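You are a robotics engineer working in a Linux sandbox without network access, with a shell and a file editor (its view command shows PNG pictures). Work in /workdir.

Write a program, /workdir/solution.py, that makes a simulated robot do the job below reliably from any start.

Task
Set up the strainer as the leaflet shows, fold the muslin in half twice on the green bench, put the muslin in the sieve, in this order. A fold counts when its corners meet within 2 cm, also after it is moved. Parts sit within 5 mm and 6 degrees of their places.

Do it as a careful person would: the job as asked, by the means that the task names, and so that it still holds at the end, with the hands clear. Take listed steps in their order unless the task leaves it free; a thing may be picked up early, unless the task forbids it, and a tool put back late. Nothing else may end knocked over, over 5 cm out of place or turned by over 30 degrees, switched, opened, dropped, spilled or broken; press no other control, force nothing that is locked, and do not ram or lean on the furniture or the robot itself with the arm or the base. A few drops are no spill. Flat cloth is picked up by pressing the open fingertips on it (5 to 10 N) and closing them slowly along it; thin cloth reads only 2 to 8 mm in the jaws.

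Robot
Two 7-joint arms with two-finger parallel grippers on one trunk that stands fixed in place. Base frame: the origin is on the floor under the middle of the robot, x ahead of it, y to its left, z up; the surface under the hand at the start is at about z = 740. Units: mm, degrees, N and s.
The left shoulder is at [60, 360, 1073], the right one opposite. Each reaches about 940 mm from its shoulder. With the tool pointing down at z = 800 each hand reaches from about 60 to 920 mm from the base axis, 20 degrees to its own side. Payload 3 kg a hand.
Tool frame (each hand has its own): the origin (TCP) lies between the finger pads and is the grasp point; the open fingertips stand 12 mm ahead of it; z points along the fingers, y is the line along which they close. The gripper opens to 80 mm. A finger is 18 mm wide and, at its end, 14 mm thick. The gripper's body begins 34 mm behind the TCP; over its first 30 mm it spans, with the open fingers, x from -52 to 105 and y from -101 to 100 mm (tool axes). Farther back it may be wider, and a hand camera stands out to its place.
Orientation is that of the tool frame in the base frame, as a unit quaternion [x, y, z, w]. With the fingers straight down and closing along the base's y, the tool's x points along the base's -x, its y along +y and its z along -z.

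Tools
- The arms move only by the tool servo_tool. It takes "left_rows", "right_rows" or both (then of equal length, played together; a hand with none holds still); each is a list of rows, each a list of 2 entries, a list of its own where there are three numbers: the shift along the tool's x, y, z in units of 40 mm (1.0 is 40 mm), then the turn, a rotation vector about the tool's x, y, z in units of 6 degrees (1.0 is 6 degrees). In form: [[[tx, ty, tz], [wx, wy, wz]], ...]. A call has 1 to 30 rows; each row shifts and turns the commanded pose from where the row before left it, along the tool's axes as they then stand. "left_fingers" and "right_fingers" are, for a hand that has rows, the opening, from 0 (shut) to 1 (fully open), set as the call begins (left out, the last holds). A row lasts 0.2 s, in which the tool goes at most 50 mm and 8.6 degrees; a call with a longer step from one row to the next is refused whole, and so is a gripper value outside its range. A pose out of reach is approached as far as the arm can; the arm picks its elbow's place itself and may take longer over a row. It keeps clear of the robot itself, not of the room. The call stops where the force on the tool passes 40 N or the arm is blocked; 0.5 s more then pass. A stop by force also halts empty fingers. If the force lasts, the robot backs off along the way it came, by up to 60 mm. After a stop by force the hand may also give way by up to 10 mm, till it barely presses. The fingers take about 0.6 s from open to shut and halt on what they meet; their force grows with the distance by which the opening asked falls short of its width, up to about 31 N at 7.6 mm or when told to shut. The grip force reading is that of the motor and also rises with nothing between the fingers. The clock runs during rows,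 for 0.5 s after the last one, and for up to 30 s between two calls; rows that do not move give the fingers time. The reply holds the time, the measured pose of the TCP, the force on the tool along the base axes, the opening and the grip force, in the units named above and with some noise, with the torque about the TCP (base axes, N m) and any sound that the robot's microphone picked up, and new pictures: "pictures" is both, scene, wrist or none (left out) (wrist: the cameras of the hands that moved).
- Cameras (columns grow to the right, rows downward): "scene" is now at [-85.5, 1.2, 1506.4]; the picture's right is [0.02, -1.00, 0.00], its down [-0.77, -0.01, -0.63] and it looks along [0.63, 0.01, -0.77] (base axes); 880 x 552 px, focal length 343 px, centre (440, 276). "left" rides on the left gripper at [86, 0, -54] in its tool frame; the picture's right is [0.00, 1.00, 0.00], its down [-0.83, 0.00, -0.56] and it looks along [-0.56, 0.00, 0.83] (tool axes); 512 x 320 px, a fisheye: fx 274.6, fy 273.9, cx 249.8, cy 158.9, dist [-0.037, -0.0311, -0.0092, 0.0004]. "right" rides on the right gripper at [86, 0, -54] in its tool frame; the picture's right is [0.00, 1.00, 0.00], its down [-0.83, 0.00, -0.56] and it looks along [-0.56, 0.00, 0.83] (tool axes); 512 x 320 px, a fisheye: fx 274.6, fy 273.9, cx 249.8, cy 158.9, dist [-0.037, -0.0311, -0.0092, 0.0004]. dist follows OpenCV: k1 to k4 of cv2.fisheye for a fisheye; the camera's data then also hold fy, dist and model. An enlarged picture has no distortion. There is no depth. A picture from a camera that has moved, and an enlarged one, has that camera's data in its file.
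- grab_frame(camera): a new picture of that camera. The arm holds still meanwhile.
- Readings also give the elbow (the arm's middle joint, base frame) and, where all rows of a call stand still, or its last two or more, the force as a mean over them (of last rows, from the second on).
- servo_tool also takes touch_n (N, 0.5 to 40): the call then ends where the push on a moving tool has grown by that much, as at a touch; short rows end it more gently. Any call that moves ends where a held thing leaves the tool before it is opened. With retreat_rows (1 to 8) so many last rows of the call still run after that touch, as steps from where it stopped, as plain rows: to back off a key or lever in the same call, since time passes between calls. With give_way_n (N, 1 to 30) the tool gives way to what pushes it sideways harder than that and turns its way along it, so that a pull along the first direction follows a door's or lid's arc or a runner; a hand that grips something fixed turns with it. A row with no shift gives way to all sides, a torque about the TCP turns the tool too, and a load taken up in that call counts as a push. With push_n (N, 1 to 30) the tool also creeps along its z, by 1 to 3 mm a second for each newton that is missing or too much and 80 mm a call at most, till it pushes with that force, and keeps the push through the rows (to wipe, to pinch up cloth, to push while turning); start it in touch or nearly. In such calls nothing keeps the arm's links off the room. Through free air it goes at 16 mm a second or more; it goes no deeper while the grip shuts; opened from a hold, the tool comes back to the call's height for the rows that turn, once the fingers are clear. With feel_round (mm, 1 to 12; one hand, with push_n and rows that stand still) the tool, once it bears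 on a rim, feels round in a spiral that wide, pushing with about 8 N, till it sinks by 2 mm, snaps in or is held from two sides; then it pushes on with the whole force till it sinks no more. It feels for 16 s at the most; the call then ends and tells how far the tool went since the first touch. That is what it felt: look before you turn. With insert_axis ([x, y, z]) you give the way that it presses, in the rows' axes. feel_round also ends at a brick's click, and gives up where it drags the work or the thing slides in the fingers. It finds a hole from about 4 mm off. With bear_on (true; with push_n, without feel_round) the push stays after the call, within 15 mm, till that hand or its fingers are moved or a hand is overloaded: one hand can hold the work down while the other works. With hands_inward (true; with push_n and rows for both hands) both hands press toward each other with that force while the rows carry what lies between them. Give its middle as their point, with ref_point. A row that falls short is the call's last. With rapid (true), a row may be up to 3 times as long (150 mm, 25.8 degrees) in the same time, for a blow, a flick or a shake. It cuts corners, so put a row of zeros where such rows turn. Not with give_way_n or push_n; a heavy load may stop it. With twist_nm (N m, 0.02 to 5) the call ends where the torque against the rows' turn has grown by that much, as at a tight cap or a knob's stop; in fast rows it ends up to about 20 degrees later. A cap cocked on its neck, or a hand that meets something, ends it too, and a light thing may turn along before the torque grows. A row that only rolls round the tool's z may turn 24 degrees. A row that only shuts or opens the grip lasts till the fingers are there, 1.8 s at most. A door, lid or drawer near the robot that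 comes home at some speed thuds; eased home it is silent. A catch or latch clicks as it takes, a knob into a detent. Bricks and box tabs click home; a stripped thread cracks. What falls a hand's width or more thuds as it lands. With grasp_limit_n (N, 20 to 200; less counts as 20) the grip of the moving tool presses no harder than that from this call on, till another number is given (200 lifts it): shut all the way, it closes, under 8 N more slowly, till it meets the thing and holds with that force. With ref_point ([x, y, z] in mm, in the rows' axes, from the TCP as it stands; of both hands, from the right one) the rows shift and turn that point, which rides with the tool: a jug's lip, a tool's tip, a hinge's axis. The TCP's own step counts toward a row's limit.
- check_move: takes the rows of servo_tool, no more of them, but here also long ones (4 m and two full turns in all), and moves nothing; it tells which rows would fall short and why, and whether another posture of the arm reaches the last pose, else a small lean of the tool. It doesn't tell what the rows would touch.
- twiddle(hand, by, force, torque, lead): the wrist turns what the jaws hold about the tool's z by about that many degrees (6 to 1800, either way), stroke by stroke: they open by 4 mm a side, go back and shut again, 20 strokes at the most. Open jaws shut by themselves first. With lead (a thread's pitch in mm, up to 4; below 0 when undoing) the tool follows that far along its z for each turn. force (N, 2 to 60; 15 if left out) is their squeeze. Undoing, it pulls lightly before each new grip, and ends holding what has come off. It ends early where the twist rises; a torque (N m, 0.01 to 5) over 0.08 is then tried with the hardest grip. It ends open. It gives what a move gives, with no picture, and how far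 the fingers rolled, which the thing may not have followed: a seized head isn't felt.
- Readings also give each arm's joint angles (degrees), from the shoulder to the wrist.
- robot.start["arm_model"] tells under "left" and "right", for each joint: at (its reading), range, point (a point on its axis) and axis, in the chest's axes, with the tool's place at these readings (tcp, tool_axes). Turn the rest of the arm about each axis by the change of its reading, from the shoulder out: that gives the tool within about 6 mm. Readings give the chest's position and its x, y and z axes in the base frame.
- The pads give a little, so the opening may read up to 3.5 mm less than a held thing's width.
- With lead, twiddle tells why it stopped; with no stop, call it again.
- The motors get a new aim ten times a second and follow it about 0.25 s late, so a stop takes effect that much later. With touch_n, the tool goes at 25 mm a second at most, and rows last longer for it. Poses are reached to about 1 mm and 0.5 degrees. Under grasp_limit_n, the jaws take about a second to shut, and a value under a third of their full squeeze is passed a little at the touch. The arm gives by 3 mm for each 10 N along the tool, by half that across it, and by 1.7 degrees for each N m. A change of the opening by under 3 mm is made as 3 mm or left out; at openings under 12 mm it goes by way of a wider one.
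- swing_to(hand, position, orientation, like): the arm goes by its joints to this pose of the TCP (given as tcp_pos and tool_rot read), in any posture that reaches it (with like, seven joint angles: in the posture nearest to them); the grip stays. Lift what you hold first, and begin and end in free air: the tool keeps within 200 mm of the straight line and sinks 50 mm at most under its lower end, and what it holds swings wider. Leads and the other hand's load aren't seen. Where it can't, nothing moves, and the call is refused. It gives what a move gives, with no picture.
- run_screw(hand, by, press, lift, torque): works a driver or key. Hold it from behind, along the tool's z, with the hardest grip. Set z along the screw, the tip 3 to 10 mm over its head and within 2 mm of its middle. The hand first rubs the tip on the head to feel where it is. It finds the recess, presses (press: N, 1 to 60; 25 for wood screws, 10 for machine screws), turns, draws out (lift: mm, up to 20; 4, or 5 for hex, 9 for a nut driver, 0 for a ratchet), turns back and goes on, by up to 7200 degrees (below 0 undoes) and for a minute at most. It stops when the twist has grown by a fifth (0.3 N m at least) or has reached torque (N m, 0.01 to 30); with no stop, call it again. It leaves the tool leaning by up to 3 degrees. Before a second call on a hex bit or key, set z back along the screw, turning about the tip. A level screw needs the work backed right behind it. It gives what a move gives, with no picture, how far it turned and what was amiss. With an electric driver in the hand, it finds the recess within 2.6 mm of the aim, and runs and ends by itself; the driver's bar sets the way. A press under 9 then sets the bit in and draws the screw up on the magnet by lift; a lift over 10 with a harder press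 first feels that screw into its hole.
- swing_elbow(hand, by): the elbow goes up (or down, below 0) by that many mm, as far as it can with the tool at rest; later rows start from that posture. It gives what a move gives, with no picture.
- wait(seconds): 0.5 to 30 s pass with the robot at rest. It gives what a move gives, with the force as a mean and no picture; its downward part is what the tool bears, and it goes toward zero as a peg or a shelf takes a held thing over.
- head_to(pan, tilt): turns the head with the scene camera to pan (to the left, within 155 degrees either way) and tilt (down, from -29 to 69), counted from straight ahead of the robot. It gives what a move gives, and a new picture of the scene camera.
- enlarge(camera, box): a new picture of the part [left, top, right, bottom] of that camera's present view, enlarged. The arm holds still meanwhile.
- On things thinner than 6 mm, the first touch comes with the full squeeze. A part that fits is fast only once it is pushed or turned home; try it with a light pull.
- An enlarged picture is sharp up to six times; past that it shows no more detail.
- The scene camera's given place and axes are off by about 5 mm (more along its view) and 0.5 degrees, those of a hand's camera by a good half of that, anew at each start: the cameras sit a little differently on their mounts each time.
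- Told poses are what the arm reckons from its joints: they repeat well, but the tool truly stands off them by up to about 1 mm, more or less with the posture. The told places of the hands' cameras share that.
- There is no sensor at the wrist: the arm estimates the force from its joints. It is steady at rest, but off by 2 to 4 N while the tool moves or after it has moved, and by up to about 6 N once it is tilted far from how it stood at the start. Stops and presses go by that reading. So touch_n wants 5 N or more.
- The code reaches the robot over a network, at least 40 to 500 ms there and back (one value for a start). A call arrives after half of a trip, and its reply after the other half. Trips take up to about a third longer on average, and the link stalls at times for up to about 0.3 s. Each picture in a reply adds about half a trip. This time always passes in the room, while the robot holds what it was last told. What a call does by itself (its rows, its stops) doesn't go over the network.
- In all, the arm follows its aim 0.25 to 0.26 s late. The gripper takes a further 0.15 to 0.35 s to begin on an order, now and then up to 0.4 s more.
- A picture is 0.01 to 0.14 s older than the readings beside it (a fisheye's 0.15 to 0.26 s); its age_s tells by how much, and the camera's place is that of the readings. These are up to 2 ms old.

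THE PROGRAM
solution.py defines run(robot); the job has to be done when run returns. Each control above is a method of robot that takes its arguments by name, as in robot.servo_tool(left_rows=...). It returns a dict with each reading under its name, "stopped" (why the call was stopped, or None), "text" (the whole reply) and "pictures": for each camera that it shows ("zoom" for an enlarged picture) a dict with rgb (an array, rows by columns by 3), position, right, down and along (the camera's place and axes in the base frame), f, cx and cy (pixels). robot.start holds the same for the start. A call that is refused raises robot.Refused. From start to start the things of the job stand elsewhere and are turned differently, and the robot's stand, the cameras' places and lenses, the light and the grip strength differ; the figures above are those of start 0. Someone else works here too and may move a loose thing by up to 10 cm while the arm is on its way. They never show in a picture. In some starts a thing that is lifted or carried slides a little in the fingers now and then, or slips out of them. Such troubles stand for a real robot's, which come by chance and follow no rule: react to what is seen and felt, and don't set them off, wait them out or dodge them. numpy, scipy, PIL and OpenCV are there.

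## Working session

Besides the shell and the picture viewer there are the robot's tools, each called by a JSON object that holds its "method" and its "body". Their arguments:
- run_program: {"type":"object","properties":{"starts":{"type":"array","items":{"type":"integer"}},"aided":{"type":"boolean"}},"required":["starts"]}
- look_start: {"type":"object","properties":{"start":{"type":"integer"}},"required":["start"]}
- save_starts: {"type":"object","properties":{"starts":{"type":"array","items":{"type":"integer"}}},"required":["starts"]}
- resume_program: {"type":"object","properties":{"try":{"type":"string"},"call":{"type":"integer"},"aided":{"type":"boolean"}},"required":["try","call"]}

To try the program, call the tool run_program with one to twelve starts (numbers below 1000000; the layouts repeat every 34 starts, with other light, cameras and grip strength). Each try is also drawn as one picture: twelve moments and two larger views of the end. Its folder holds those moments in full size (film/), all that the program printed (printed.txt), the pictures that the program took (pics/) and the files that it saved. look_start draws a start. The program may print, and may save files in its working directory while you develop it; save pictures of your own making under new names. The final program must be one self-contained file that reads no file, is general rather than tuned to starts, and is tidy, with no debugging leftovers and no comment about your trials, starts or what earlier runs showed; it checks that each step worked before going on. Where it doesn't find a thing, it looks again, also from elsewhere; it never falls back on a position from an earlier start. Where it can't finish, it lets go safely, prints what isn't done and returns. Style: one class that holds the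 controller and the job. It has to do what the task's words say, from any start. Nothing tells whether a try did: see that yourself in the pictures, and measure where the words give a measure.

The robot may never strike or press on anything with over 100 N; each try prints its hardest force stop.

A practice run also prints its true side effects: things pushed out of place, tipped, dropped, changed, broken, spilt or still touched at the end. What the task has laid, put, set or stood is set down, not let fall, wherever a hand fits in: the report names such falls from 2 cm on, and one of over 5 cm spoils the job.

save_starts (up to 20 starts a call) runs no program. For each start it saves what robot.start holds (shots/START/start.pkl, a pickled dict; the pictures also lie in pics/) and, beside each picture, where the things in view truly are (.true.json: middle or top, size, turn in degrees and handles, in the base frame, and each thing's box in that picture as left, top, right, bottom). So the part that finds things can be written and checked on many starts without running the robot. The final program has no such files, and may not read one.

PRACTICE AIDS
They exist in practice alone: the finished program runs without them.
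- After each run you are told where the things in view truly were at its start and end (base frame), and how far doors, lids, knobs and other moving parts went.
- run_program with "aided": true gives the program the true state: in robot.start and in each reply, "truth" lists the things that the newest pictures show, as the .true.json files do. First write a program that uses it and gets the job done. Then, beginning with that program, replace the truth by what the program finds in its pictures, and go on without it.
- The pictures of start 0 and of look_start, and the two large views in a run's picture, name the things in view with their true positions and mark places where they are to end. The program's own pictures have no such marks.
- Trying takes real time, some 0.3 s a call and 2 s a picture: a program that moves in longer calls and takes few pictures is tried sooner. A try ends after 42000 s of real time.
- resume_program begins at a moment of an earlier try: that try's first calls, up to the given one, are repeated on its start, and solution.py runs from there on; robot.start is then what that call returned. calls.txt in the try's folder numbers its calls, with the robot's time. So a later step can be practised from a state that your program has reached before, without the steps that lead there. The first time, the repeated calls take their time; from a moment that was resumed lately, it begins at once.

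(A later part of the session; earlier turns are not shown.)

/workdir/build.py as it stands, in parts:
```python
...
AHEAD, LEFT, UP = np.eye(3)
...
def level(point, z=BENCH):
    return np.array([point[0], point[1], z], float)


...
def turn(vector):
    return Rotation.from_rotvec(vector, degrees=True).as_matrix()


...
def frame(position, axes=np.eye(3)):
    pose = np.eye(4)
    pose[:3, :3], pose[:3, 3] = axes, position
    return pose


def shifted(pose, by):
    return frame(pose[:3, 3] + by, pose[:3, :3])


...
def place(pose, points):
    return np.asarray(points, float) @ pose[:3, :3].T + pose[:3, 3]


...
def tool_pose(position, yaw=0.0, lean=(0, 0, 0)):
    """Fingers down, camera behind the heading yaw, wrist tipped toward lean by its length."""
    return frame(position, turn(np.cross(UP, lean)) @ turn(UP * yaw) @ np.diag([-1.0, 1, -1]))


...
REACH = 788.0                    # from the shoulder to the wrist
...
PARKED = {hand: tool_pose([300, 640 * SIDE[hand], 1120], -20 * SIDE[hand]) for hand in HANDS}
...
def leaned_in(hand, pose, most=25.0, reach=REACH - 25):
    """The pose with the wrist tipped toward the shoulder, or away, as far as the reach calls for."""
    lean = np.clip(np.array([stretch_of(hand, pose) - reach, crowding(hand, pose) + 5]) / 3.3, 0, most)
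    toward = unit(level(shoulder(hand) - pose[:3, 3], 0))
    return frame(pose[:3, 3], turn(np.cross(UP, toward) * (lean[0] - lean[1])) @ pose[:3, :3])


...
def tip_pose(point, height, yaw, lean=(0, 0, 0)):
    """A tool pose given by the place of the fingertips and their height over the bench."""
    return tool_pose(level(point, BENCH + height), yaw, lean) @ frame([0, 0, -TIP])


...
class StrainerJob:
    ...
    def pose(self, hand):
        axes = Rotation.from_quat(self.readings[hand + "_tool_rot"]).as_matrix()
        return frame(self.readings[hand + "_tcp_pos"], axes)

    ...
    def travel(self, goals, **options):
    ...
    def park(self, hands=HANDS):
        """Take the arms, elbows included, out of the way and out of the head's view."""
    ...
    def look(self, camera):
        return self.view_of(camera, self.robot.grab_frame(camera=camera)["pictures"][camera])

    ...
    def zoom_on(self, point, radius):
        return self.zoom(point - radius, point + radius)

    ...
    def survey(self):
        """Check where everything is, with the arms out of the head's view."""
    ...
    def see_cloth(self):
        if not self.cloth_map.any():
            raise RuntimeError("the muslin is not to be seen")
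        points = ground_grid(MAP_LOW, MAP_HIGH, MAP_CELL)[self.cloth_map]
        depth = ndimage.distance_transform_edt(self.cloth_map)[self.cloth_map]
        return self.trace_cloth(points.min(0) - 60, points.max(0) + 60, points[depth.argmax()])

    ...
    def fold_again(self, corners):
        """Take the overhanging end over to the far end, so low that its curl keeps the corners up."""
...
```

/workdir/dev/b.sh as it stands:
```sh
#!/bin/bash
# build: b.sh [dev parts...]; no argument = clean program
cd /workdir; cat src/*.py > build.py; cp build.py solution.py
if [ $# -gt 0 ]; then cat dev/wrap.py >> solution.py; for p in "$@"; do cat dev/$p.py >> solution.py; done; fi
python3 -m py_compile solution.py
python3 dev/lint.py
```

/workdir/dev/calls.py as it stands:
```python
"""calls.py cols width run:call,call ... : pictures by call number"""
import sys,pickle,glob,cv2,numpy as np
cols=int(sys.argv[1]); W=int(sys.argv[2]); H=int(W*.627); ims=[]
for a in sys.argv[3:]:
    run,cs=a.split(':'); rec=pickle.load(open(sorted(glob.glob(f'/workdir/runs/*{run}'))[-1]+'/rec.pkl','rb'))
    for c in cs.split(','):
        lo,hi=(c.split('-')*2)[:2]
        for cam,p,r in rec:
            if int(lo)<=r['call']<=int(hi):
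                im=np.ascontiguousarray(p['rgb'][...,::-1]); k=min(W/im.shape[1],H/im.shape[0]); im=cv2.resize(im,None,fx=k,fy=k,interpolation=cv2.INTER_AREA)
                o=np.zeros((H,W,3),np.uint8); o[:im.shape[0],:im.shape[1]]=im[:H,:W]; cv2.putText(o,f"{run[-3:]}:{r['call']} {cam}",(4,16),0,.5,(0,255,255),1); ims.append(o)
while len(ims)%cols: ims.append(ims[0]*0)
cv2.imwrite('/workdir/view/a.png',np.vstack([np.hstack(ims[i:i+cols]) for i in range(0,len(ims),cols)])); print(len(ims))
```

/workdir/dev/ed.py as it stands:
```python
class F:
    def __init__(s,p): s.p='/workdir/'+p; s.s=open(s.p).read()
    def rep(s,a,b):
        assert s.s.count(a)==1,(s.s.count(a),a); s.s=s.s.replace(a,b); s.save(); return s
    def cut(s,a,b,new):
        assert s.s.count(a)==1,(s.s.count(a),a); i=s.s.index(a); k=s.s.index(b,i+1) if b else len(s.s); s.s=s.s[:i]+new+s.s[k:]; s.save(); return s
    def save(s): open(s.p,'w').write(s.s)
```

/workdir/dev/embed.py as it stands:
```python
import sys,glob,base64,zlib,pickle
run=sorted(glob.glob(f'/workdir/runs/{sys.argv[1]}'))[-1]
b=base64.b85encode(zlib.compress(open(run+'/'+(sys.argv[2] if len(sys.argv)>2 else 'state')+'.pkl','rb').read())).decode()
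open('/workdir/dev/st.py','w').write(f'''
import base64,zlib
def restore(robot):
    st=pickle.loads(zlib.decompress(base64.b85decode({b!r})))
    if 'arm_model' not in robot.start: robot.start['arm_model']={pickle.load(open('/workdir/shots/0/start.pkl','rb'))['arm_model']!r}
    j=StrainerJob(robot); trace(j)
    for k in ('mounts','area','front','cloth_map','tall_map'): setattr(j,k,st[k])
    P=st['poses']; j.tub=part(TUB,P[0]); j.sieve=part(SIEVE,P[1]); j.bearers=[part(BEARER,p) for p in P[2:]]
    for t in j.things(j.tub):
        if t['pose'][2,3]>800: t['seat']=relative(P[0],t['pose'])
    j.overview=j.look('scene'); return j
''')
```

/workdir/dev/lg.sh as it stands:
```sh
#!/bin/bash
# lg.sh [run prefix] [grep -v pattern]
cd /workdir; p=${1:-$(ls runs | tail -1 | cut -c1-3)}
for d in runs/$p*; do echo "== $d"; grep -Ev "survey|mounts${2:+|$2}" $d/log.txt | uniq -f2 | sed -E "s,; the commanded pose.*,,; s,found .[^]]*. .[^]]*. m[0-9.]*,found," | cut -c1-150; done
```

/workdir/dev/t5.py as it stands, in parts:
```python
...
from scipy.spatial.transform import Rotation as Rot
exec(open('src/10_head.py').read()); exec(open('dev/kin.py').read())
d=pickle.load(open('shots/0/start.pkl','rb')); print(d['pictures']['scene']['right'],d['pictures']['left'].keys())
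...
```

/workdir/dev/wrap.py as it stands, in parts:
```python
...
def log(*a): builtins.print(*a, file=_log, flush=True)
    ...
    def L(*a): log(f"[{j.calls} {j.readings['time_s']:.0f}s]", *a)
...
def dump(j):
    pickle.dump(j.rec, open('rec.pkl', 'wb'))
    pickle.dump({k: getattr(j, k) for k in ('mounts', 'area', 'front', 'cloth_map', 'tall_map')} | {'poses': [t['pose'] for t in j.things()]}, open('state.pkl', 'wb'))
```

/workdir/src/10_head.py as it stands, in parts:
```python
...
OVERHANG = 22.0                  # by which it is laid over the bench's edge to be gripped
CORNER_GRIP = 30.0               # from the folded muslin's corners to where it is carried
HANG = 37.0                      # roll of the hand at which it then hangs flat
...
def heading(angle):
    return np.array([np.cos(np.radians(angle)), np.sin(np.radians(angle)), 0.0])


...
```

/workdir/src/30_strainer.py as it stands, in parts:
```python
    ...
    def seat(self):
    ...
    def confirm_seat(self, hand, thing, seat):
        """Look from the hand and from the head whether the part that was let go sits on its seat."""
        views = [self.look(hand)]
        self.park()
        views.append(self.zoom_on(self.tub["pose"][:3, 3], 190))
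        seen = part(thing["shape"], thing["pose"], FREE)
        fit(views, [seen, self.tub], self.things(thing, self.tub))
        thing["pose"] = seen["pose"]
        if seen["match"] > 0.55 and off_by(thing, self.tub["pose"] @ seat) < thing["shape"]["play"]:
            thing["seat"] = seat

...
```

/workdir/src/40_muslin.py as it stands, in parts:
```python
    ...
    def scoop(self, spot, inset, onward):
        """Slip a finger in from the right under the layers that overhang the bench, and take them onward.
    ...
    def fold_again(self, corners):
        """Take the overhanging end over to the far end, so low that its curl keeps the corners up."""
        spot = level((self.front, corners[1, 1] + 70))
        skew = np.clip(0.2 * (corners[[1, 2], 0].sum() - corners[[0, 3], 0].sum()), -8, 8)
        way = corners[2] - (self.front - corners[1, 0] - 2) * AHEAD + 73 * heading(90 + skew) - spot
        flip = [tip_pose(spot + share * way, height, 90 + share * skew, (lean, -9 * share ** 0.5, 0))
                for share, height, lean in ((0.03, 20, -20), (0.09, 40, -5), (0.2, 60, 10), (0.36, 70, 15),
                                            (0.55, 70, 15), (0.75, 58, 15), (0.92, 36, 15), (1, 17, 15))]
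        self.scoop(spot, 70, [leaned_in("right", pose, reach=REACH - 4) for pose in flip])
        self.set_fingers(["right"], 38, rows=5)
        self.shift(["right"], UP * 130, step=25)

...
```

View /workdir/view/a.png

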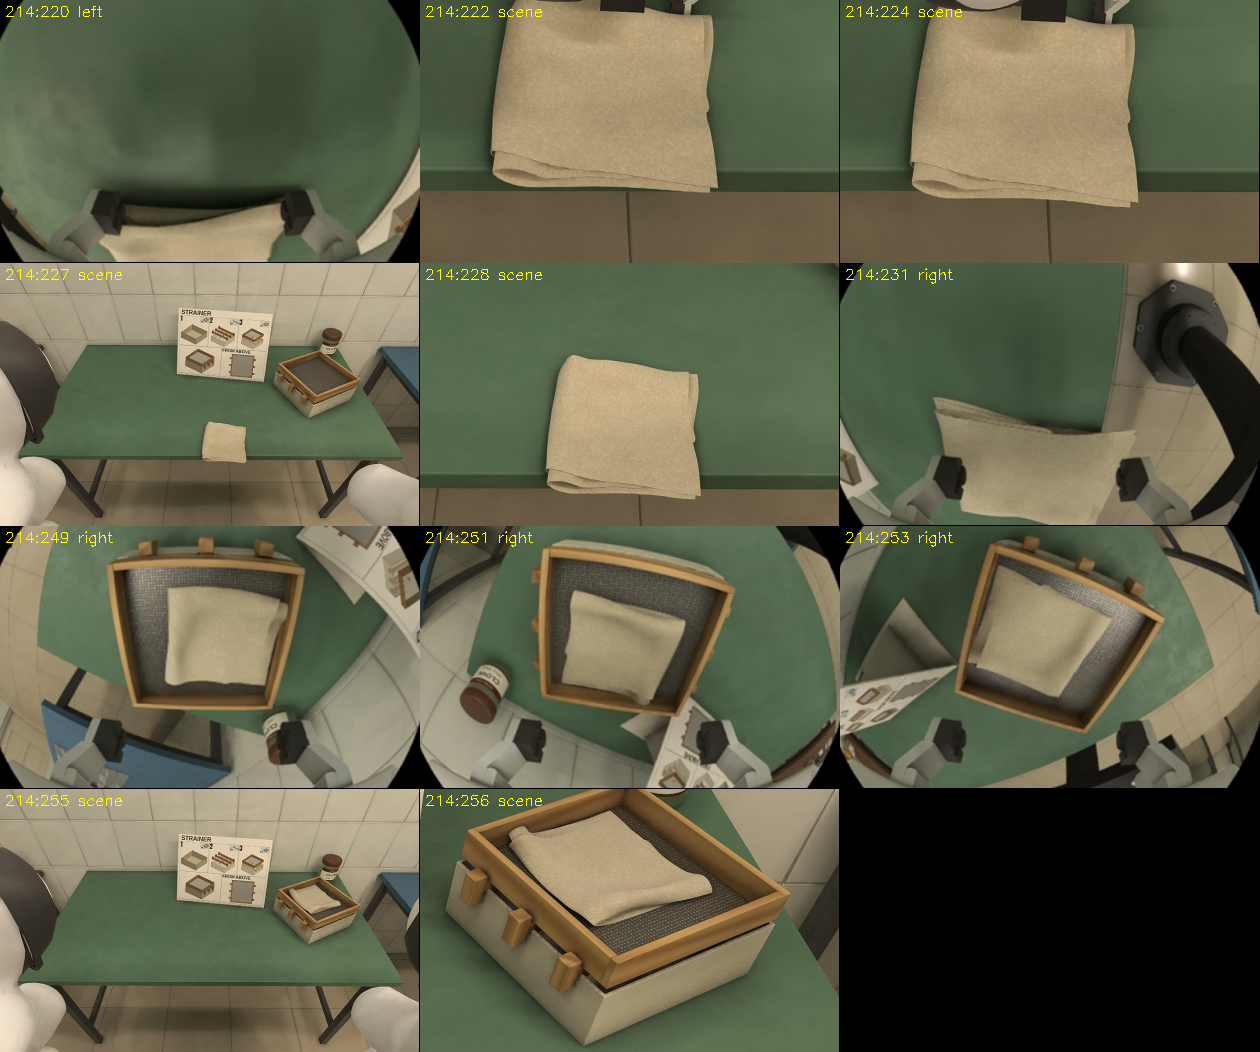

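View /workdir/view/b.png

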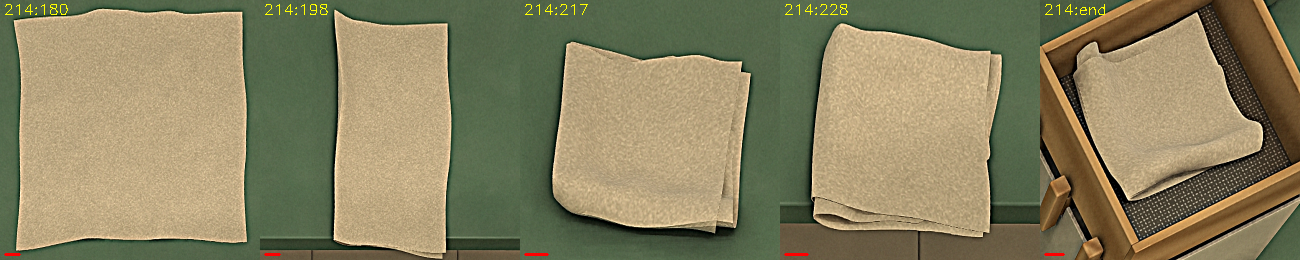

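```bash
cd /workdir && cat > /tmp/e.py <<'E'
exec(open('/workdir/dev/ed.py').read())
F('src/30_strainer.py').rep('''        """Look from the hand and from the head whether the part that was let go sits on its seat."""
        views = [self.look(hand)]
        self.park()
''','''        """Look from above, from the side and from the head whether the part sits on its seat."""
        views, tool = [self.look(hand)], self.pose(hand)
        aside = level(tool[:3, 1], 0) * np.copysign(120, tool[:3, 1] @ (PARKED[hand] - tool)[:3, 3])
        self.travel({hand: leaned_in(hand, shifted(tool, aside + UP * 40))}, settle=2)
        views.append(self.look(hand))
        self.park()
''')
E
python3 /tmp/e.py; cat dev/r5.py dev/r6.py | head -60; cat dev/tops.py
cat > dev/x1.py <<'E'
def run(robot):
    j=restore(robot)
    try:
        j.survey(); c=j.see_cloth()
        mv=j.move
        def move(paths,**k):
            p=paths.get('right')
            if isinstance(p,list) and len(p)==8 and k.get('step')==15:
                mv({'left':tool_pose([c[2,0]+60,c[2,1]+330,900],90,(0,35,0))@frame(0,turn(UP*0))} if 0 else {'right':p[:2]},**k)
                for q in p[2:]:
                    mv({'right':q},**k); j.look('right'); L=[t for t in j.truth if t['name']=='muslin']
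                    j.L(j.pose('right')[:3,3],np.round(L[0]['own_corners']).astype(int).tolist() if L else '')
                return False
            return mv(paths,**k)
        j.move=move
        j.fold_again(c); j.look('right'); j.survey(); j.see_cloth()
    except Exception: log(*[l for l in traceback.format_exc().splitlines() if "^" not in l][-3:])
    finally: dump(j)
E
python3 dev/embed.py 084_start214; dev/b.sh st x1
```

```text
def tc(j,tag):
    j.look('right'); m=[t for t in j.truth if t['name']=='muslin' and 'own_corners' in t]
    j.L(tag, j.pose('right')[:3,3].round().astype(int), np.round(j.readings['right_elbow']).astype(int), str((np.round(m[0]['own_corners'])-[0,0,740]).astype(int).tolist()).replace(' ','') if m else '')
def run(robot):
    j=restore(robot)
    mv=j.move; sf=j.set_fingers
    def move(paths,**k):
        p=paths.get('right')
        if k.get('step')==15 and isinstance(p,list):
            for i in range(0,len(p)):
                mv({'right':p[i:i+1]},**k); tc(j,f'flip{i}')
        else:
            r=mv(paths,**k)
            if k.get('step') in (6,12) or k.get('opening')==0: tc(j,'scoop')
            return r
    def setf(*a,**k): sf(*a,**k); tc(j,'open')
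    try:
        c=j.see_cloth(); j.move=move; j.set_fingers=setf; j.fold_again(c); j.move=mv; j.see_cloth()
    except Exception: log(*[l for l in traceback.format_exc().splitlines() if "^" not in l][-3:])
    finally: dump(j)
def tc(j,tag,cam='scene'):
    j.look(cam); m=[t for t in j.truth if t['name']=='muslin' and 'own_corners' in t]
    j.L(tag, [j.opening(h) for h in HANDS], str((np.round(m[0]['own_corners'])-[0,0,740]).astype(int).tolist()).replace(' ','') if m else '')
def pinch(self, goals, opening=72, push=8):
    self.come_to_cloth(goals, opening)
    self.move({hand: shifted(goal, UP*9) for hand,goal in goals.items()}, step=12)
    self.set_fingers(goals, opening, rows=6, push_n=push)
    self.set_fingers(goals, 0, push_n=push)
    self.set_fingers(goals, 0, rows=2)
def hang(j,corner,inward):
    spot=corner+66*inward
    pose=min((tip_pose(spot,0,bearing(inward)+s) for s in (90,-90)),key=lambda p:abs(wrist_turn('right',p)))
    pinch(j,{'right':pose}); j.L('pinched',j.opening('right'))
    w=j.work_place(); yaw=90 if tool_yaw(pose)>0 else -90
    j.move({'right':[shifted(pose,UP*200),tip_pose(w-LEFT*100,450,yaw),tip_pose(w-LEFT*180,430,yaw)]},step=25,settle=5); tc(j,'hang')
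    j.move({'right':[leaned_in('right',tip_pose(w+LEFT*(400*s-190),h,yaw,LEFT*15*s)) for s,h in laying_arc(410,15)]},step=20)
    j.set_fingers(['right'],50); j.shift(['right'],[0,40,130],step=25)
def run(robot):
    j=restore(robot)
    try:
        c=j.see_cloth(); k=2
        for i in range(3):
            hang(j,c[k],unit(unit(c[k-1]-c[k])+unit(c[k-3]-c[k])))
            c=j.see_cloth(); k=c[:,1].argmin()
    except Exception: log(*[l for l in traceback.format_exc().splitlines() if "^" not in l][-3:])
    finally: dump(j)
"""tops.py run-prefix [cols]: top views of the muslin at each see_cloth after fold 1, and in the sieve"""
import sys,re
exec(open('/workdir/dev/off.py').read())
ims=[]; N=int(sys.argv[2]) if len(sys.argv)>2 else 3; C=int(sys.argv[3]) if len(sys.argv)>3 else 6
pre=sys.argv[1] or sorted(glob.glob('/workdir/runs/*'))[-1].split('/')[-1][:3]
for d in sorted(glob.glob(f'/workdir/runs/{pre}*')):
    run=d.split('/')[-1]; rec=pickle.load(open(d+'/rec.pkl','rb')); st=pickle.load(open(d+'/state.pkl','rb')); row=[]
    def top(p,c,z,tag,r=115):
        v=dict(p,mount=st['mounts']['scene'],told=frame(p['position'],np.transpose([p[k] for k in('right','down','along')])),smooth=np.float32(p['rgb']))
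        im=rgb_at(v,ground_grid(c-r,c+r,r/260,z))[::-1,::-1,::-1]; im=im+1.5*(im-cv2.GaussianBlur(im,(0,0),5)); im=cv2.resize(np.uint8(np.clip(im,0,255)),(260,260),interpolation=cv2.INTER_AREA)
        cv2.putText(im,tag,(3,14),0,.5,(0,255,255),1); cv2.line(im,(5,254),(5+int(20*130/r),254),(0,0,255),2); row.append(im)
    for m in re.finditer(r'\[(\d+) \d+s\] cloth (\S+)',open(d+'/log.txt').read()):
        c=np.array(eval(m[2])); p=[p for cam,p,r in rec if r['call']==int(m[1])][-1]; top(p,c.mean(0),745,f"{run[9:]}:{m[1]}",max(115,np.ptp(c,axis=0).max()/2+15))
    if st['poses'][1][2,3]>800: top(rec[-1][1],st['poses'][1][:2,3],832,run[9:]+':end',140)
    ims+=([np.zeros((260,260,3),np.uint8)]*N+row)[-N:]
tile(ims,min(C,len(ims)))
```

{"method": "resume_program", "body": {"try": "084_start214", "call": 198, "aided": true}}

```text
start 214: the program ran to its end; ended at 413 s after 35 calls; force stops 0; side effects: none; picture: runs/085_start214/film.png
truly, at the start (base frame, mm): straining tub middle [751.0, -448.0, 777.0], turned 117.0 degrees; wooden bearer middle [489.0, 422.0, 759.0], turned 81.0 degrees; wooden bearer middle [438.0, -4.0, 759.0], turned -91.0 degrees; wooden bearer middle [518.0, -384.0, 759.0], turned 81.0 degrees; sieve middle [687.0, 338.0, 758.0], turned 10.0 degrees; muslin middle [667.0, 3.0, 750.0], its own corners [[517.0, 98.0, 741.0], [574.0, -136.0, 741.0], [784.0, -93.0, 741.0], [759.0, 152.0, 741.0]], 57% lying open; green bench top [770.0, 0.0, 740.0], turned -90.0 degrees; sieve top [687.0, 338.0, 744.0], turned 10.0 degrees
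truly, at the end (base frame, mm): straining tub middle [752.0, -449.0, 777.0], turned 117.0 degrees; wooden bearer middle [686.0, -483.0, 814.0], turned -63.0 degrees; wooden bearer middle [819.0, -414.0, 814.0], turned 117.0 degrees; wooden bearer middle [753.0, -448.0, 814.0], turned -63.0 degrees; sieve middle [752.0, -449.0, 841.0], turned 27.0 degrees; muslin middle [646.0, 36.0, 745.0], its own corners [[706.0, -50.0, 743.0], [710.0, -45.0, 743.0], [711.0, -55.0, 742.0], [705.0, -49.0, 741.0]], 28% lying open; green bench top [770.0, 0.0, 740.0], turned -90.0 degrees; sieve top [752.0, -449.0, 827.0], turned 117.0 degrees
```

```bash
cd /workdir && dev/lg.sh; python3 dev/calls.py 4 320 $(ls runs | tail -1):6-28
```

```text
== runs/085_start214
[3 362s] cloth [[411,113],[390,-43],[705,-48],[724,112]] a0.48 m14 s12 T [[386,-40,-9],[391,-44,-2],[710,-46,3],[704,-41,1]]
[15 386s]   jaws [2.1]
[18 389s] [470.6  24.7 812. ] [[474, -43, 812], [504, -20, 772], [708, -46, 743], [702, -41, 741]]
[20 390s] [515.8  25.2 821.3] [[524, -42, 819], [544, 2, 767], [707, -46, 743], [702, -41, 741]]
[22 392s] [571.2  24.6 821.5] [[572, -44, 819], [609, 3, 774], [707, -46, 743], [702, -41, 741]]
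[24 394s] [628.3  24.5 809.3] [[633, -43, 806], [661, -5, 760], [707, -46, 743], [702, -41, 741]]
[26 396s] [677.5  22.9 787.8] [[682, -44, 782], [701, -23, 743], [708, -47, 742], [702, -42, 741]]
[28 397s] [699.8  22.3 768.7] [[712, -41, 759], [709, -46, 748], [710, -54, 743], [705, -49, 741]]
[28 397s]   jaws [2.1]
[35 412s] cloth [[594,120],[554,-30],[706,-55],[748,101]] a0.25 m11 s9 T [[706,-50,3],[710,-45,3],[711,-55,2],[705,-49,1]]
8
```

View /workdir/view/a.png

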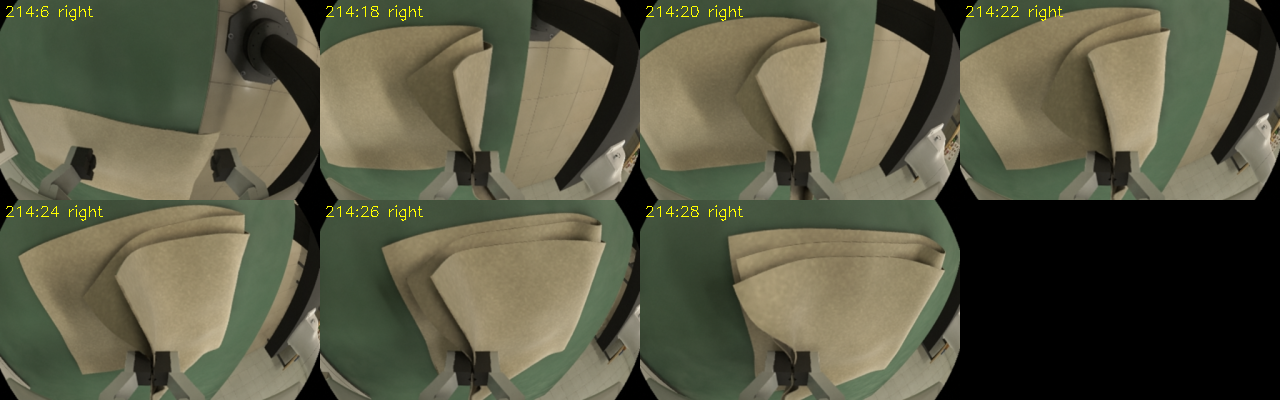

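```bash
cd /workdir && cat > /tmp/e.py <<'E'
exec(open('/workdir/dev/ed.py').read())
F('src/40_muslin.py').rep('corners[1, 1] + 70))','corners[1, 1] + END_GRIP))').rep('+ 73 * heading(90 + skew)','+ (END_GRIP + 3) * heading(90 + skew)').rep('self.scoop(spot, 70,','self.scoop(spot, END_GRIP,')
F('src/10_head.py').rep('CORNER_GRIP = 30.0 ','''END_GRIP = 50.0                  # from the doubled muslin's corners to where it is folded over
CORNER_GRIP = 30.0 ''')
F('dev/x1.py').rep("mv({'right':q},**k); j.look('right');","mv({'right':q},**k); j.zoom_on(j.pose('right')[:3,3]+[-20,40,0],120);")
E
python3 /tmp/e.py; dev/b.sh st x1
```

```text
(no output)
```

{"method": "resume_program", "body": {"try": "084_start214", "call": 198, "aided": true}}

```text
start 214: the program ran to its end; ended at 414 s after 35 calls; force stops 0; side effects: none; picture: runs/086_start214/film.png
truly, at the start (base frame, mm): straining tub middle [751.0, -448.0, 777.0], turned 117.0 degrees; wooden bearer middle [489.0, 422.0, 759.0], turned 81.0 degrees; wooden bearer middle [438.0, -4.0, 759.0], turned -91.0 degrees; wooden bearer middle [518.0, -384.0, 759.0], turned 81.0 degrees; sieve middle [687.0, 338.0, 758.0], turned 10.0 degrees; muslin middle [667.0, 3.0, 750.0], its own corners [[517.0, 98.0, 741.0], [574.0, -136.0, 741.0], [784.0, -93.0, 741.0], [759.0, 152.0, 741.0]], 57% lying open; green bench top [770.0, 0.0, 740.0], turned -90.0 degrees; sieve top [687.0, 338.0, 744.0], turned 10.0 degrees
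truly, at the end (base frame, mm): straining tub middle [752.0, -449.0, 777.0], turned 117.0 degrees; wooden bearer middle [686.0, -483.0, 814.0], turned -63.0 degrees; wooden bearer middle [819.0, -414.0, 814.0], turned 117.0 degrees; wooden bearer middle [753.0, -448.0, 814.0], turned -63.0 degrees; sieve middle [752.0, -449.0, 841.0], turned 27.0 degrees; muslin middle [637.0, 30.0, 746.0], its own corners [[716.0, -41.0, 743.0], [713.0, -45.0, 742.0], [712.0, -47.0, 742.0], [706.0, -42.0, 741.0]], 27% lying open; green bench top [770.0, 0.0, 740.0], turned -90.0 degrees; sieve top [752.0, -449.0, 827.0], turned 117.0 degrees
```

```bash
cd /workdir && dev/lg.sh; python3 dev/calls.py 4 320 $(ls runs | tail -1):18-28,31,35
```

```text
== runs/086_start214
[3 362s] cloth [[411,113],[390,-43],[702,-48],[724,112]] a0.49 m14 s12 T [[386,-40,-9],[391,-44,-2],[710,-46,3],[704,-41,1]]
[15 386s]   jaws [2.1]
[18 389s] [467.9   5.8 812.2] [[470, -42, 816], [481, -44, 806], [710, -46, 743], [704, -41, 741]]
[20 391s] [515.    5.1 821.4] [[516, -43, 825], [537, -39, 812], [710, -46, 743], [704, -41, 741]]
[22 392s] [567.6   3.7 821.3] [[568, -44, 824], [589, -41, 812], [710, -46, 743], [704, -41, 741]]
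[24 394s] [624.3   4.1 809.7] [[624, -44, 811], [643, -42, 799], [710, -46, 743], [704, -41, 741]]
[26 396s] [671.9   3.5 787.5] [[671, -44, 789], [688, -44, 777], [710, -46, 742], [704, -42, 741]]
[28 397s] [694.4   4.1 768. ] [[699, -43, 767], [706, -45, 757], [712, -47, 743], [706, -42, 741]]
[28 397s]   jaws [2.1]
[35 413s] cloth [[581,112],[566,-45],[708,-48],[726,110]] a0.24 m14 s17 T [[716,-41,3],[713,-45,2],[712,-47,2],[706,-42,1]]
8
```

View /workdir/view/a.png

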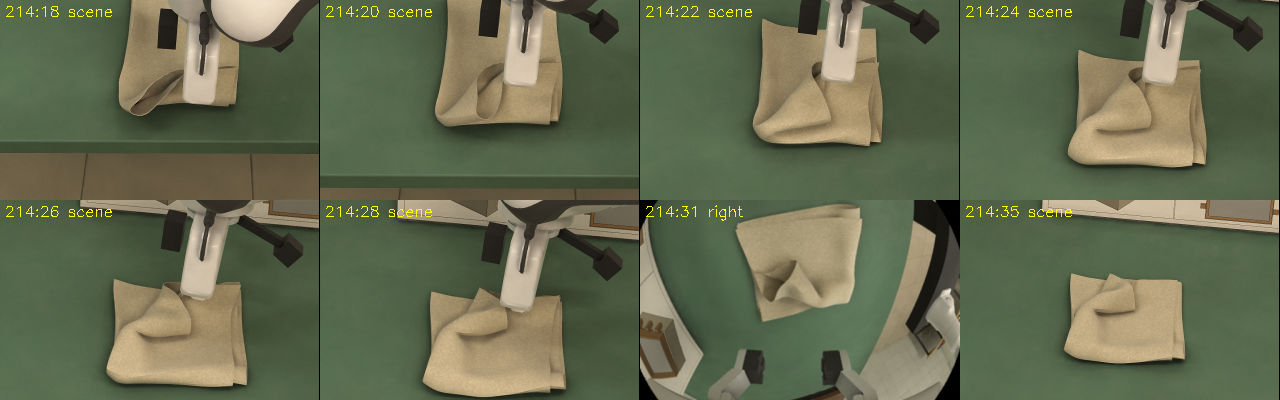

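```bash
cd /workdir && cat > dev/x2.py <<'E'
SH=(0.03,0.09,0.2,0.36,0.55,0.75)
TR={'low':((15,28,40,48,50,46),(-20,-5,10,15,15,15),[-9*s**.5 for s in SH]),
    'low+roll':((15,28,40,48,50,46),(-20,-5,10,15,15,15),(-6,-14,-18,-18,-18,-18)),
    'low upright':((15,28,40,48,50,46),(-25,-15,-5,0,0,0),[-9*s**.5 for s in SH]),
    'low fwd':((15,28,40,48,50,46),(-15,10,28,33,33,30),[-9*s**.5 for s in SH]),
    'roll':((20,40,60,70,70,58),(-20,-5,10,15,15,15),(-6,-14,-18,-18,-18,-18)),
    'now':((20,40,60,70,70,58),(-20,-5,10,15,15,15),[-9*s**.5 for s in SH])}
def run(robot):
    j=restore(robot)
    try:
        j.survey(); corners=j.see_cloth(); self=j
        spot = level((self.front, corners[1, 1] + INSET))
        skew = np.clip(0.2 * (corners[[1, 2], 0].sum() - corners[[0, 3], 0].sum()), -8, 8)
        way = corners[2] - (self.front - corners[1, 0] - 2) * AHEAD + (INSET+3) * heading(90 + skew) - spot
        for n,(name,T) in enumerate(TR.items()):
            flip=[leaned_in('right',tip_pose(spot+s*way,h,90+s*skew,(a,b,0)),reach=REACH-4) for s,h,a,b in zip(SH,*T)]
            if n==0: j.scoop(spot,INSET,flip[:1])
            for k,p in enumerate((flip[:4],flip[4:])):
                j.move({'right':p},step=15); j.zoom_on(j.pose('right')[:3,3]+[-30,30,0],100); L=[t for t in j.truth if t['name']=='muslin']
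                j.L(name,np.round(L[0]['own_corners']-place(j.pose('right'),[0,0,0])).astype(int).tolist()[:2],np.round(L[0]['own_corners'][3]))
            j.move({'right':flip[::-1]+[shifted(flip[0],[-8,0,-5])]},step=20)
    except Exception: log(*[l for l in traceback.format_exc().splitlines() if "^" not in l][-3:])
    finally: dump(j)
E
echo "INSET=56" > dev/p.py; dev/b.sh st p x2
```

```text
(no output)
```

{"method": "resume_program", "body": {"try": "084_start214", "call": 198, "aided": true}}

```text
start 214: the program ran to its end; ended at 445 s after 46 calls; force stops 0; side effects: muslin is still touched; picture: runs/087_start214/film.png
truly, at the start (base frame, mm): straining tub middle [751.0, -448.0, 777.0], turned 117.0 degrees; wooden bearer middle [489.0, 422.0, 759.0], turned 81.0 degrees; wooden bearer middle [438.0, -4.0, 759.0], turned -91.0 degrees; wooden bearer middle [518.0, -384.0, 759.0], turned 81.0 degrees; sieve middle [687.0, 338.0, 758.0], turned 10.0 degrees; muslin middle [667.0, 3.0, 750.0], its own corners [[517.0, 98.0, 741.0], [574.0, -136.0, 741.0], [784.0, -93.0, 741.0], [759.0, 152.0, 741.0]], 57% lying open; green bench top [770.0, 0.0, 740.0], turned -90.0 degrees; sieve top [687.0, 338.0, 744.0], turned 10.0 degrees
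truly, at the end (base frame, mm): straining tub middle [752.0, -449.0, 777.0], turned 117.0 degrees; wooden bearer middle [686.0, -483.0, 814.0], turned -63.0 degrees; wooden bearer middle [819.0, -414.0, 814.0], turned 117.0 degrees; wooden bearer middle [753.0, -448.0, 814.0], turned -63.0 degrees; sieve middle [752.0, -449.0, 841.0], turned 27.0 degrees; muslin middle [547.0, 34.0, 744.0], its own corners [[385.0, -32.0, 763.0], [401.0, -45.0, 762.0], [699.0, -49.0, 742.0], [693.0, -44.0, 741.0]], 51% lying open; green bench top [770.0, 0.0, 740.0], turned -90.0 degrees
```

```bash
cd /workdir && dev/lg.sh; python3 dev/calls.py 4 300 $(ls runs | tail -1):16-99
```

```text
== runs/087_start214
[3 362s] cloth [[411,113],[390,-43],[702,-48],[724,112]] a0.49 m14 s12 T [[386,-40,-9],[391,-44,-2],[710,-46,3],[704,-41,1]]
[15 386s]   jaws [2.2]
[18 389s] low [[-3, -53, 2], [6, -57, -6]] [703. -41. 741.]
[20 392s] low [[-4, -53, 0], [8, -56, -9]] [703. -41. 741.]
[23 399s] low+roll [[-2, -52, -9], [4, -53, -20]] [694. -44. 741.]
[25 401s] low+roll [[-4, -52, -9], [11, -52, -18]] [694. -44. 741.]
[28 408s] low upright [[-1, -53, 2], [2, -58, -6]] [694. -44. 741.]
[30 411s] low upright [[-6, -53, 0], [5, -57, -8]] [694. -44. 741.]
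[33 418s] low fwd [[3, -53, 1], [14, -53, -15]] [694. -44. 741.]
[35 421s] low fwd [[-2, -53, 2], [15, -51, -17]] [694. -44. 741.]
[38 428s] roll [[-2, -52, -8], [8, -53, -20]] [693. -44. 741.]
[40 431s] roll [[-7, -52, -7], [21, -46, -20]] [693. -44. 741.]
[43 438s] now [[0, -54, 0], [25, -48, -12]] [693. -44. 741.]
[45 440s] now [[-5, -54, 1], [14, -54, -13]] [693. -44. 741.]
12
```

View /workdir/view/a.png

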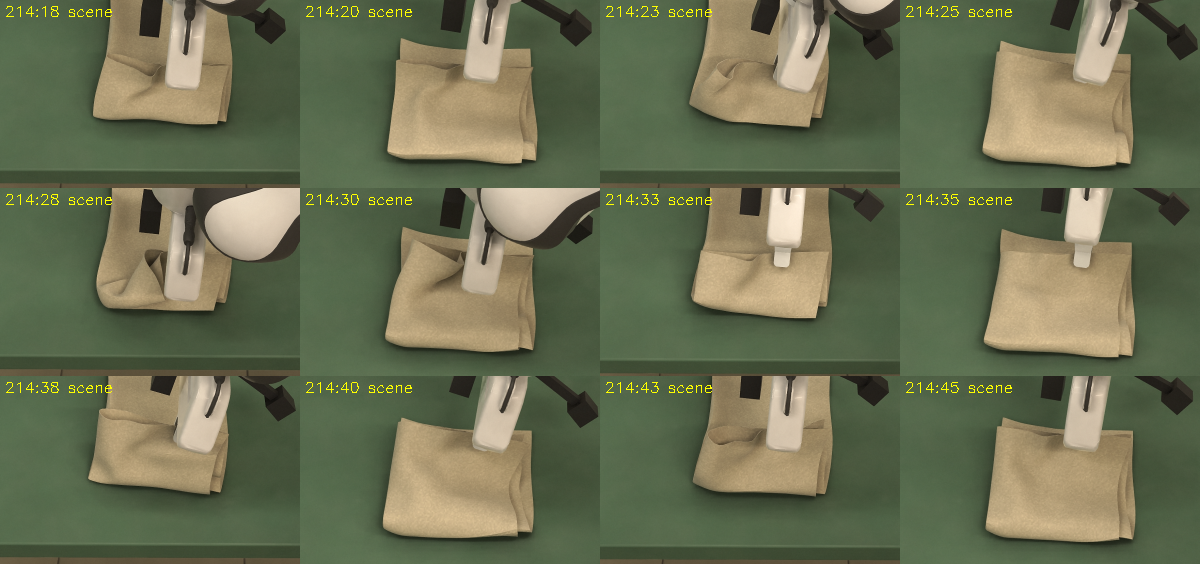

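```bash
cd /workdir && cat > dev/q.py <<'E'
R=[-9*s**.5 for s in SH]
TR={'A':((15,28,40,48,50,46),(-15,10,25,28,26,20),R),'B':((14,22,32,38,40,38),(-12,12,25,28,26,20),R),'C':((14,22,32,38,40,38),(-12,12,25,28,26,20),[0]*6),'D':((14,22,32,38,40,38),(-5,22,36,40,36,28),R)}
E
echo "INSET=48" > dev/p.py; dev/b.sh st p x2 q
```

```text
(no output)
```

{"method": "resume_program", "body": {"try": "084_start214", "call": 198, "aided": true}}

```text
start 214: the program ran to its end; ended at 427 s after 36 calls; force stops 0; side effects: muslin is still touched; picture: runs/088_start214/film.png
truly, at the start (base frame, mm): straining tub middle [751.0, -448.0, 777.0], turned 117.0 degrees; wooden bearer middle [489.0, 422.0, 759.0], turned 81.0 degrees; wooden bearer middle [438.0, -4.0, 759.0], turned -91.0 degrees; wooden bearer middle [518.0, -384.0, 759.0], turned 81.0 degrees; sieve middle [687.0, 338.0, 758.0], turned 10.0 degrees; muslin middle [667.0, 3.0, 750.0], its own corners [[517.0, 98.0, 741.0], [574.0, -136.0, 741.0], [784.0, -93.0, 741.0], [759.0, 152.0, 741.0]], 57% lying open; green bench top [770.0, 0.0, 740.0], turned -90.0 degrees; sieve top [687.0, 338.0, 744.0], turned 10.0 degrees
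truly, at the end (base frame, mm): straining tub middle [752.0, -449.0, 777.0], turned 117.0 degrees; wooden bearer middle [686.0, -483.0, 814.0], turned -63.0 degrees; wooden bearer middle [819.0, -414.0, 814.0], turned 117.0 degrees; wooden bearer middle [753.0, -448.0, 814.0], turned -63.0 degrees; sieve middle [752.0, -449.0, 841.0], turned 27.0 degrees; muslin middle [528.0, 34.0, 746.0], its own corners [[406.0, -40.0, 766.0], [409.0, -45.0, 762.0], [674.0, -49.0, 743.0], [669.0, -44.0, 741.0]], 47% lying open; green bench top [770.0, 0.0, 740.0], turned -90.0 degrees
```

```bash
cd /workdir && dev/lg.sh; echo "INSET=70" > dev/p.py; dev/b.sh st p x2 q
```

```text
== runs/088_start214
[3 362s] cloth [[411,113],[390,-43],[702,-48],[724,112]] a0.49 m14 s12 T [[386,-40,-9],[391,-44,-2],[710,-46,3],[704,-41,1]]
[15 386s]   jaws [2.1]
[18 390s] A [[7, -44, 1], [17, -44, -11]] [704. -41. 741.]
[20 393s] A [[2, -44, 1], [9, -47, -9]] [704. -41. 741.]
[23 400s] B [[4, -44, 2], [6, -48, -6]] [704. -41. 741.]
[25 403s] B [[2, -45, 1], [10, -47, -9]] [704. -41. 741.]
[28 410s] C [[3, -43, 7], [13, -44, -14]] [692. -45. 741.]
[30 412s] C [[0, -43, 9], [13, -46, -10]] [692. -45. 741.]
[33 420s] D [[3, -44, 4], [8, -47, -12]] [688. -46. 741.]
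[35 422s] D [[0, -45, 3], [12, -45, -15]] [688. -46. 741.]
```

{"method": "resume_program", "body": {"try": "084_start214", "call": 198, "aided": true}}

```text
start 214: the program ran to its end; ended at 426 s after 36 calls; force stops 0; side effects: muslin is still touched; picture: runs/089_start214/film.png
truly, at the start (base frame, mm): straining tub middle [751.0, -448.0, 777.0], turned 117.0 degrees; wooden bearer middle [489.0, 422.0, 759.0], turned 81.0 degrees; wooden bearer middle [438.0, -4.0, 759.0], turned -91.0 degrees; wooden bearer middle [518.0, -384.0, 759.0], turned 81.0 degrees; sieve middle [687.0, 338.0, 758.0], turned 10.0 degrees; muslin middle [667.0, 3.0, 750.0], its own corners [[517.0, 98.0, 741.0], [574.0, -136.0, 741.0], [784.0, -93.0, 741.0], [759.0, 152.0, 741.0]], 57% lying open; green bench top [770.0, 0.0, 740.0], turned -90.0 degrees; sieve top [687.0, 338.0, 744.0], turned 10.0 degrees
truly, at the end (base frame, mm): straining tub middle [752.0, -449.0, 777.0], turned 117.0 degrees; wooden bearer middle [686.0, -483.0, 814.0], turned -63.0 degrees; wooden bearer middle [819.0, -414.0, 814.0], turned 117.0 degrees; wooden bearer middle [753.0, -448.0, 814.0], turned -63.0 degrees; sieve middle [752.0, -449.0, 841.0], turned 27.0 degrees; muslin middle [523.0, 35.0, 746.0], its own corners [[420.0, -38.0, 764.0], [416.0, -43.0, 760.0], [671.0, -43.0, 743.0], [666.0, -38.0, 741.0]], 46% lying open; green bench top [770.0, 0.0, 740.0], turned -90.0 degrees; sieve top [752.0, -449.0, 827.0], turned 117.0 degrees
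```

```bash
cd /workdir && dev/lg.sh; python3 dev/calls.py 4 280 $(ls runs | tail -2 | head -1):16-99 $(ls runs | tail -1):16-99
```

```text
== runs/089_start214
[3 362s] cloth [[411,113],[390,-43],[702,-48],[724,112]] a0.49 m14 s12 T [[386,-40,-9],[391,-44,-2],[710,-46,3],[704,-41,1]]
[15 386s]   jaws [2.1]
[18 390s] A [[7, -67, -4], [17, -31, -56]] [703. -41. 741.]
[20 393s] A [[7, -66, -6], [31, -42, -43]] [703. -41. 741.]
[23 400s] B [[9, -66, -8], [16, -54, -39]] [688. -43. 741.]
[25 402s] B [[7, -66, -7], [21, -46, -45]] [688. -43. 741.]
[28 409s] C [[8, -67, -2], [12, -63, -29]] [667. -40. 741.]
[30 412s] C [[6, -66, 2], [20, -44, -47]] [668. -40. 741.]
[33 419s] D [[11, -62, -15], [4, -60, -36]] [666. -39. 741.]
[35 422s] D [[12, -63, -10], [22, -47, -44]] [667. -39. 741.]
16
```

View /workdir/view/a.png

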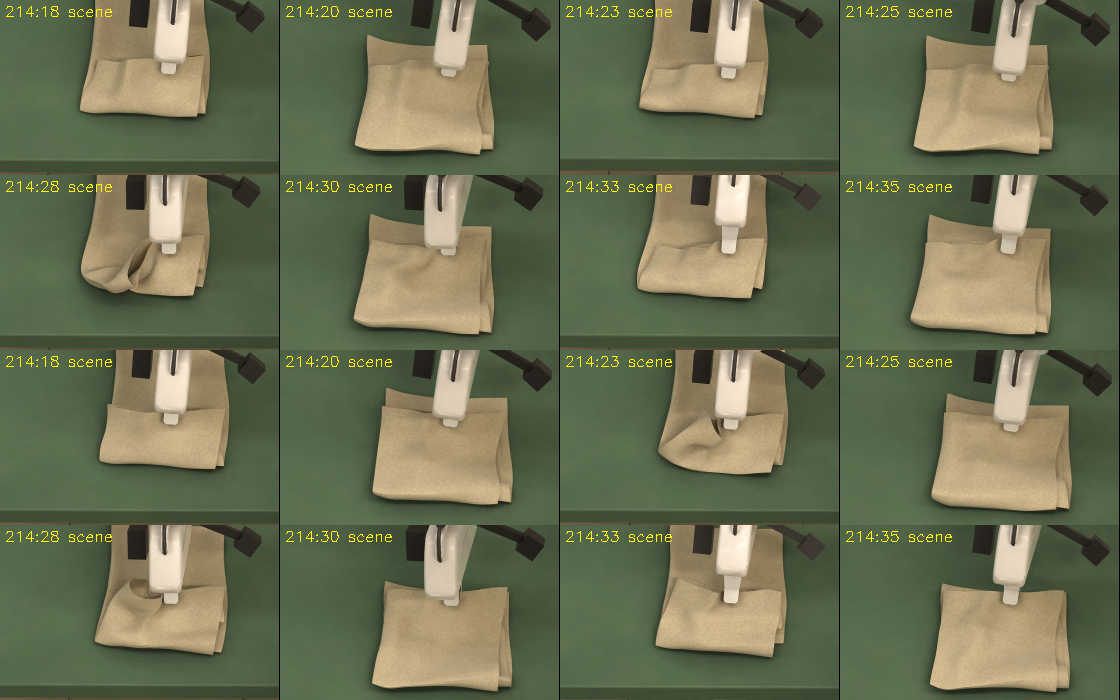

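```bash
cd /workdir && cat > /tmp/e.py <<'E'
exec(open('/workdir/dev/ed.py').read())
F('src/40_muslin.py').rep('''((0.03, 20, -20), (0.09, 40, -5), (0.2, 60, 10), (0.36, 70, 15),
                                            (0.55, 70, 15), (0.75, 58, 15), (0.92, 36, 15), (1, 17, 15))]''','''((0.03, 15, -13), (0.09, 25, 11), (0.2, 36, 25), (0.36, 43, 28),
                                            (0.55, 45, 26), (0.75, 42, 20), (0.92, 30, 16), (1, 17, 15))]''')
F('src/10_head.py').rep('END_GRIP = 50.0','END_GRIP = 54.0')
E
python3 /tmp/e.py; dev/b.sh full
```

```text
(no output)
```

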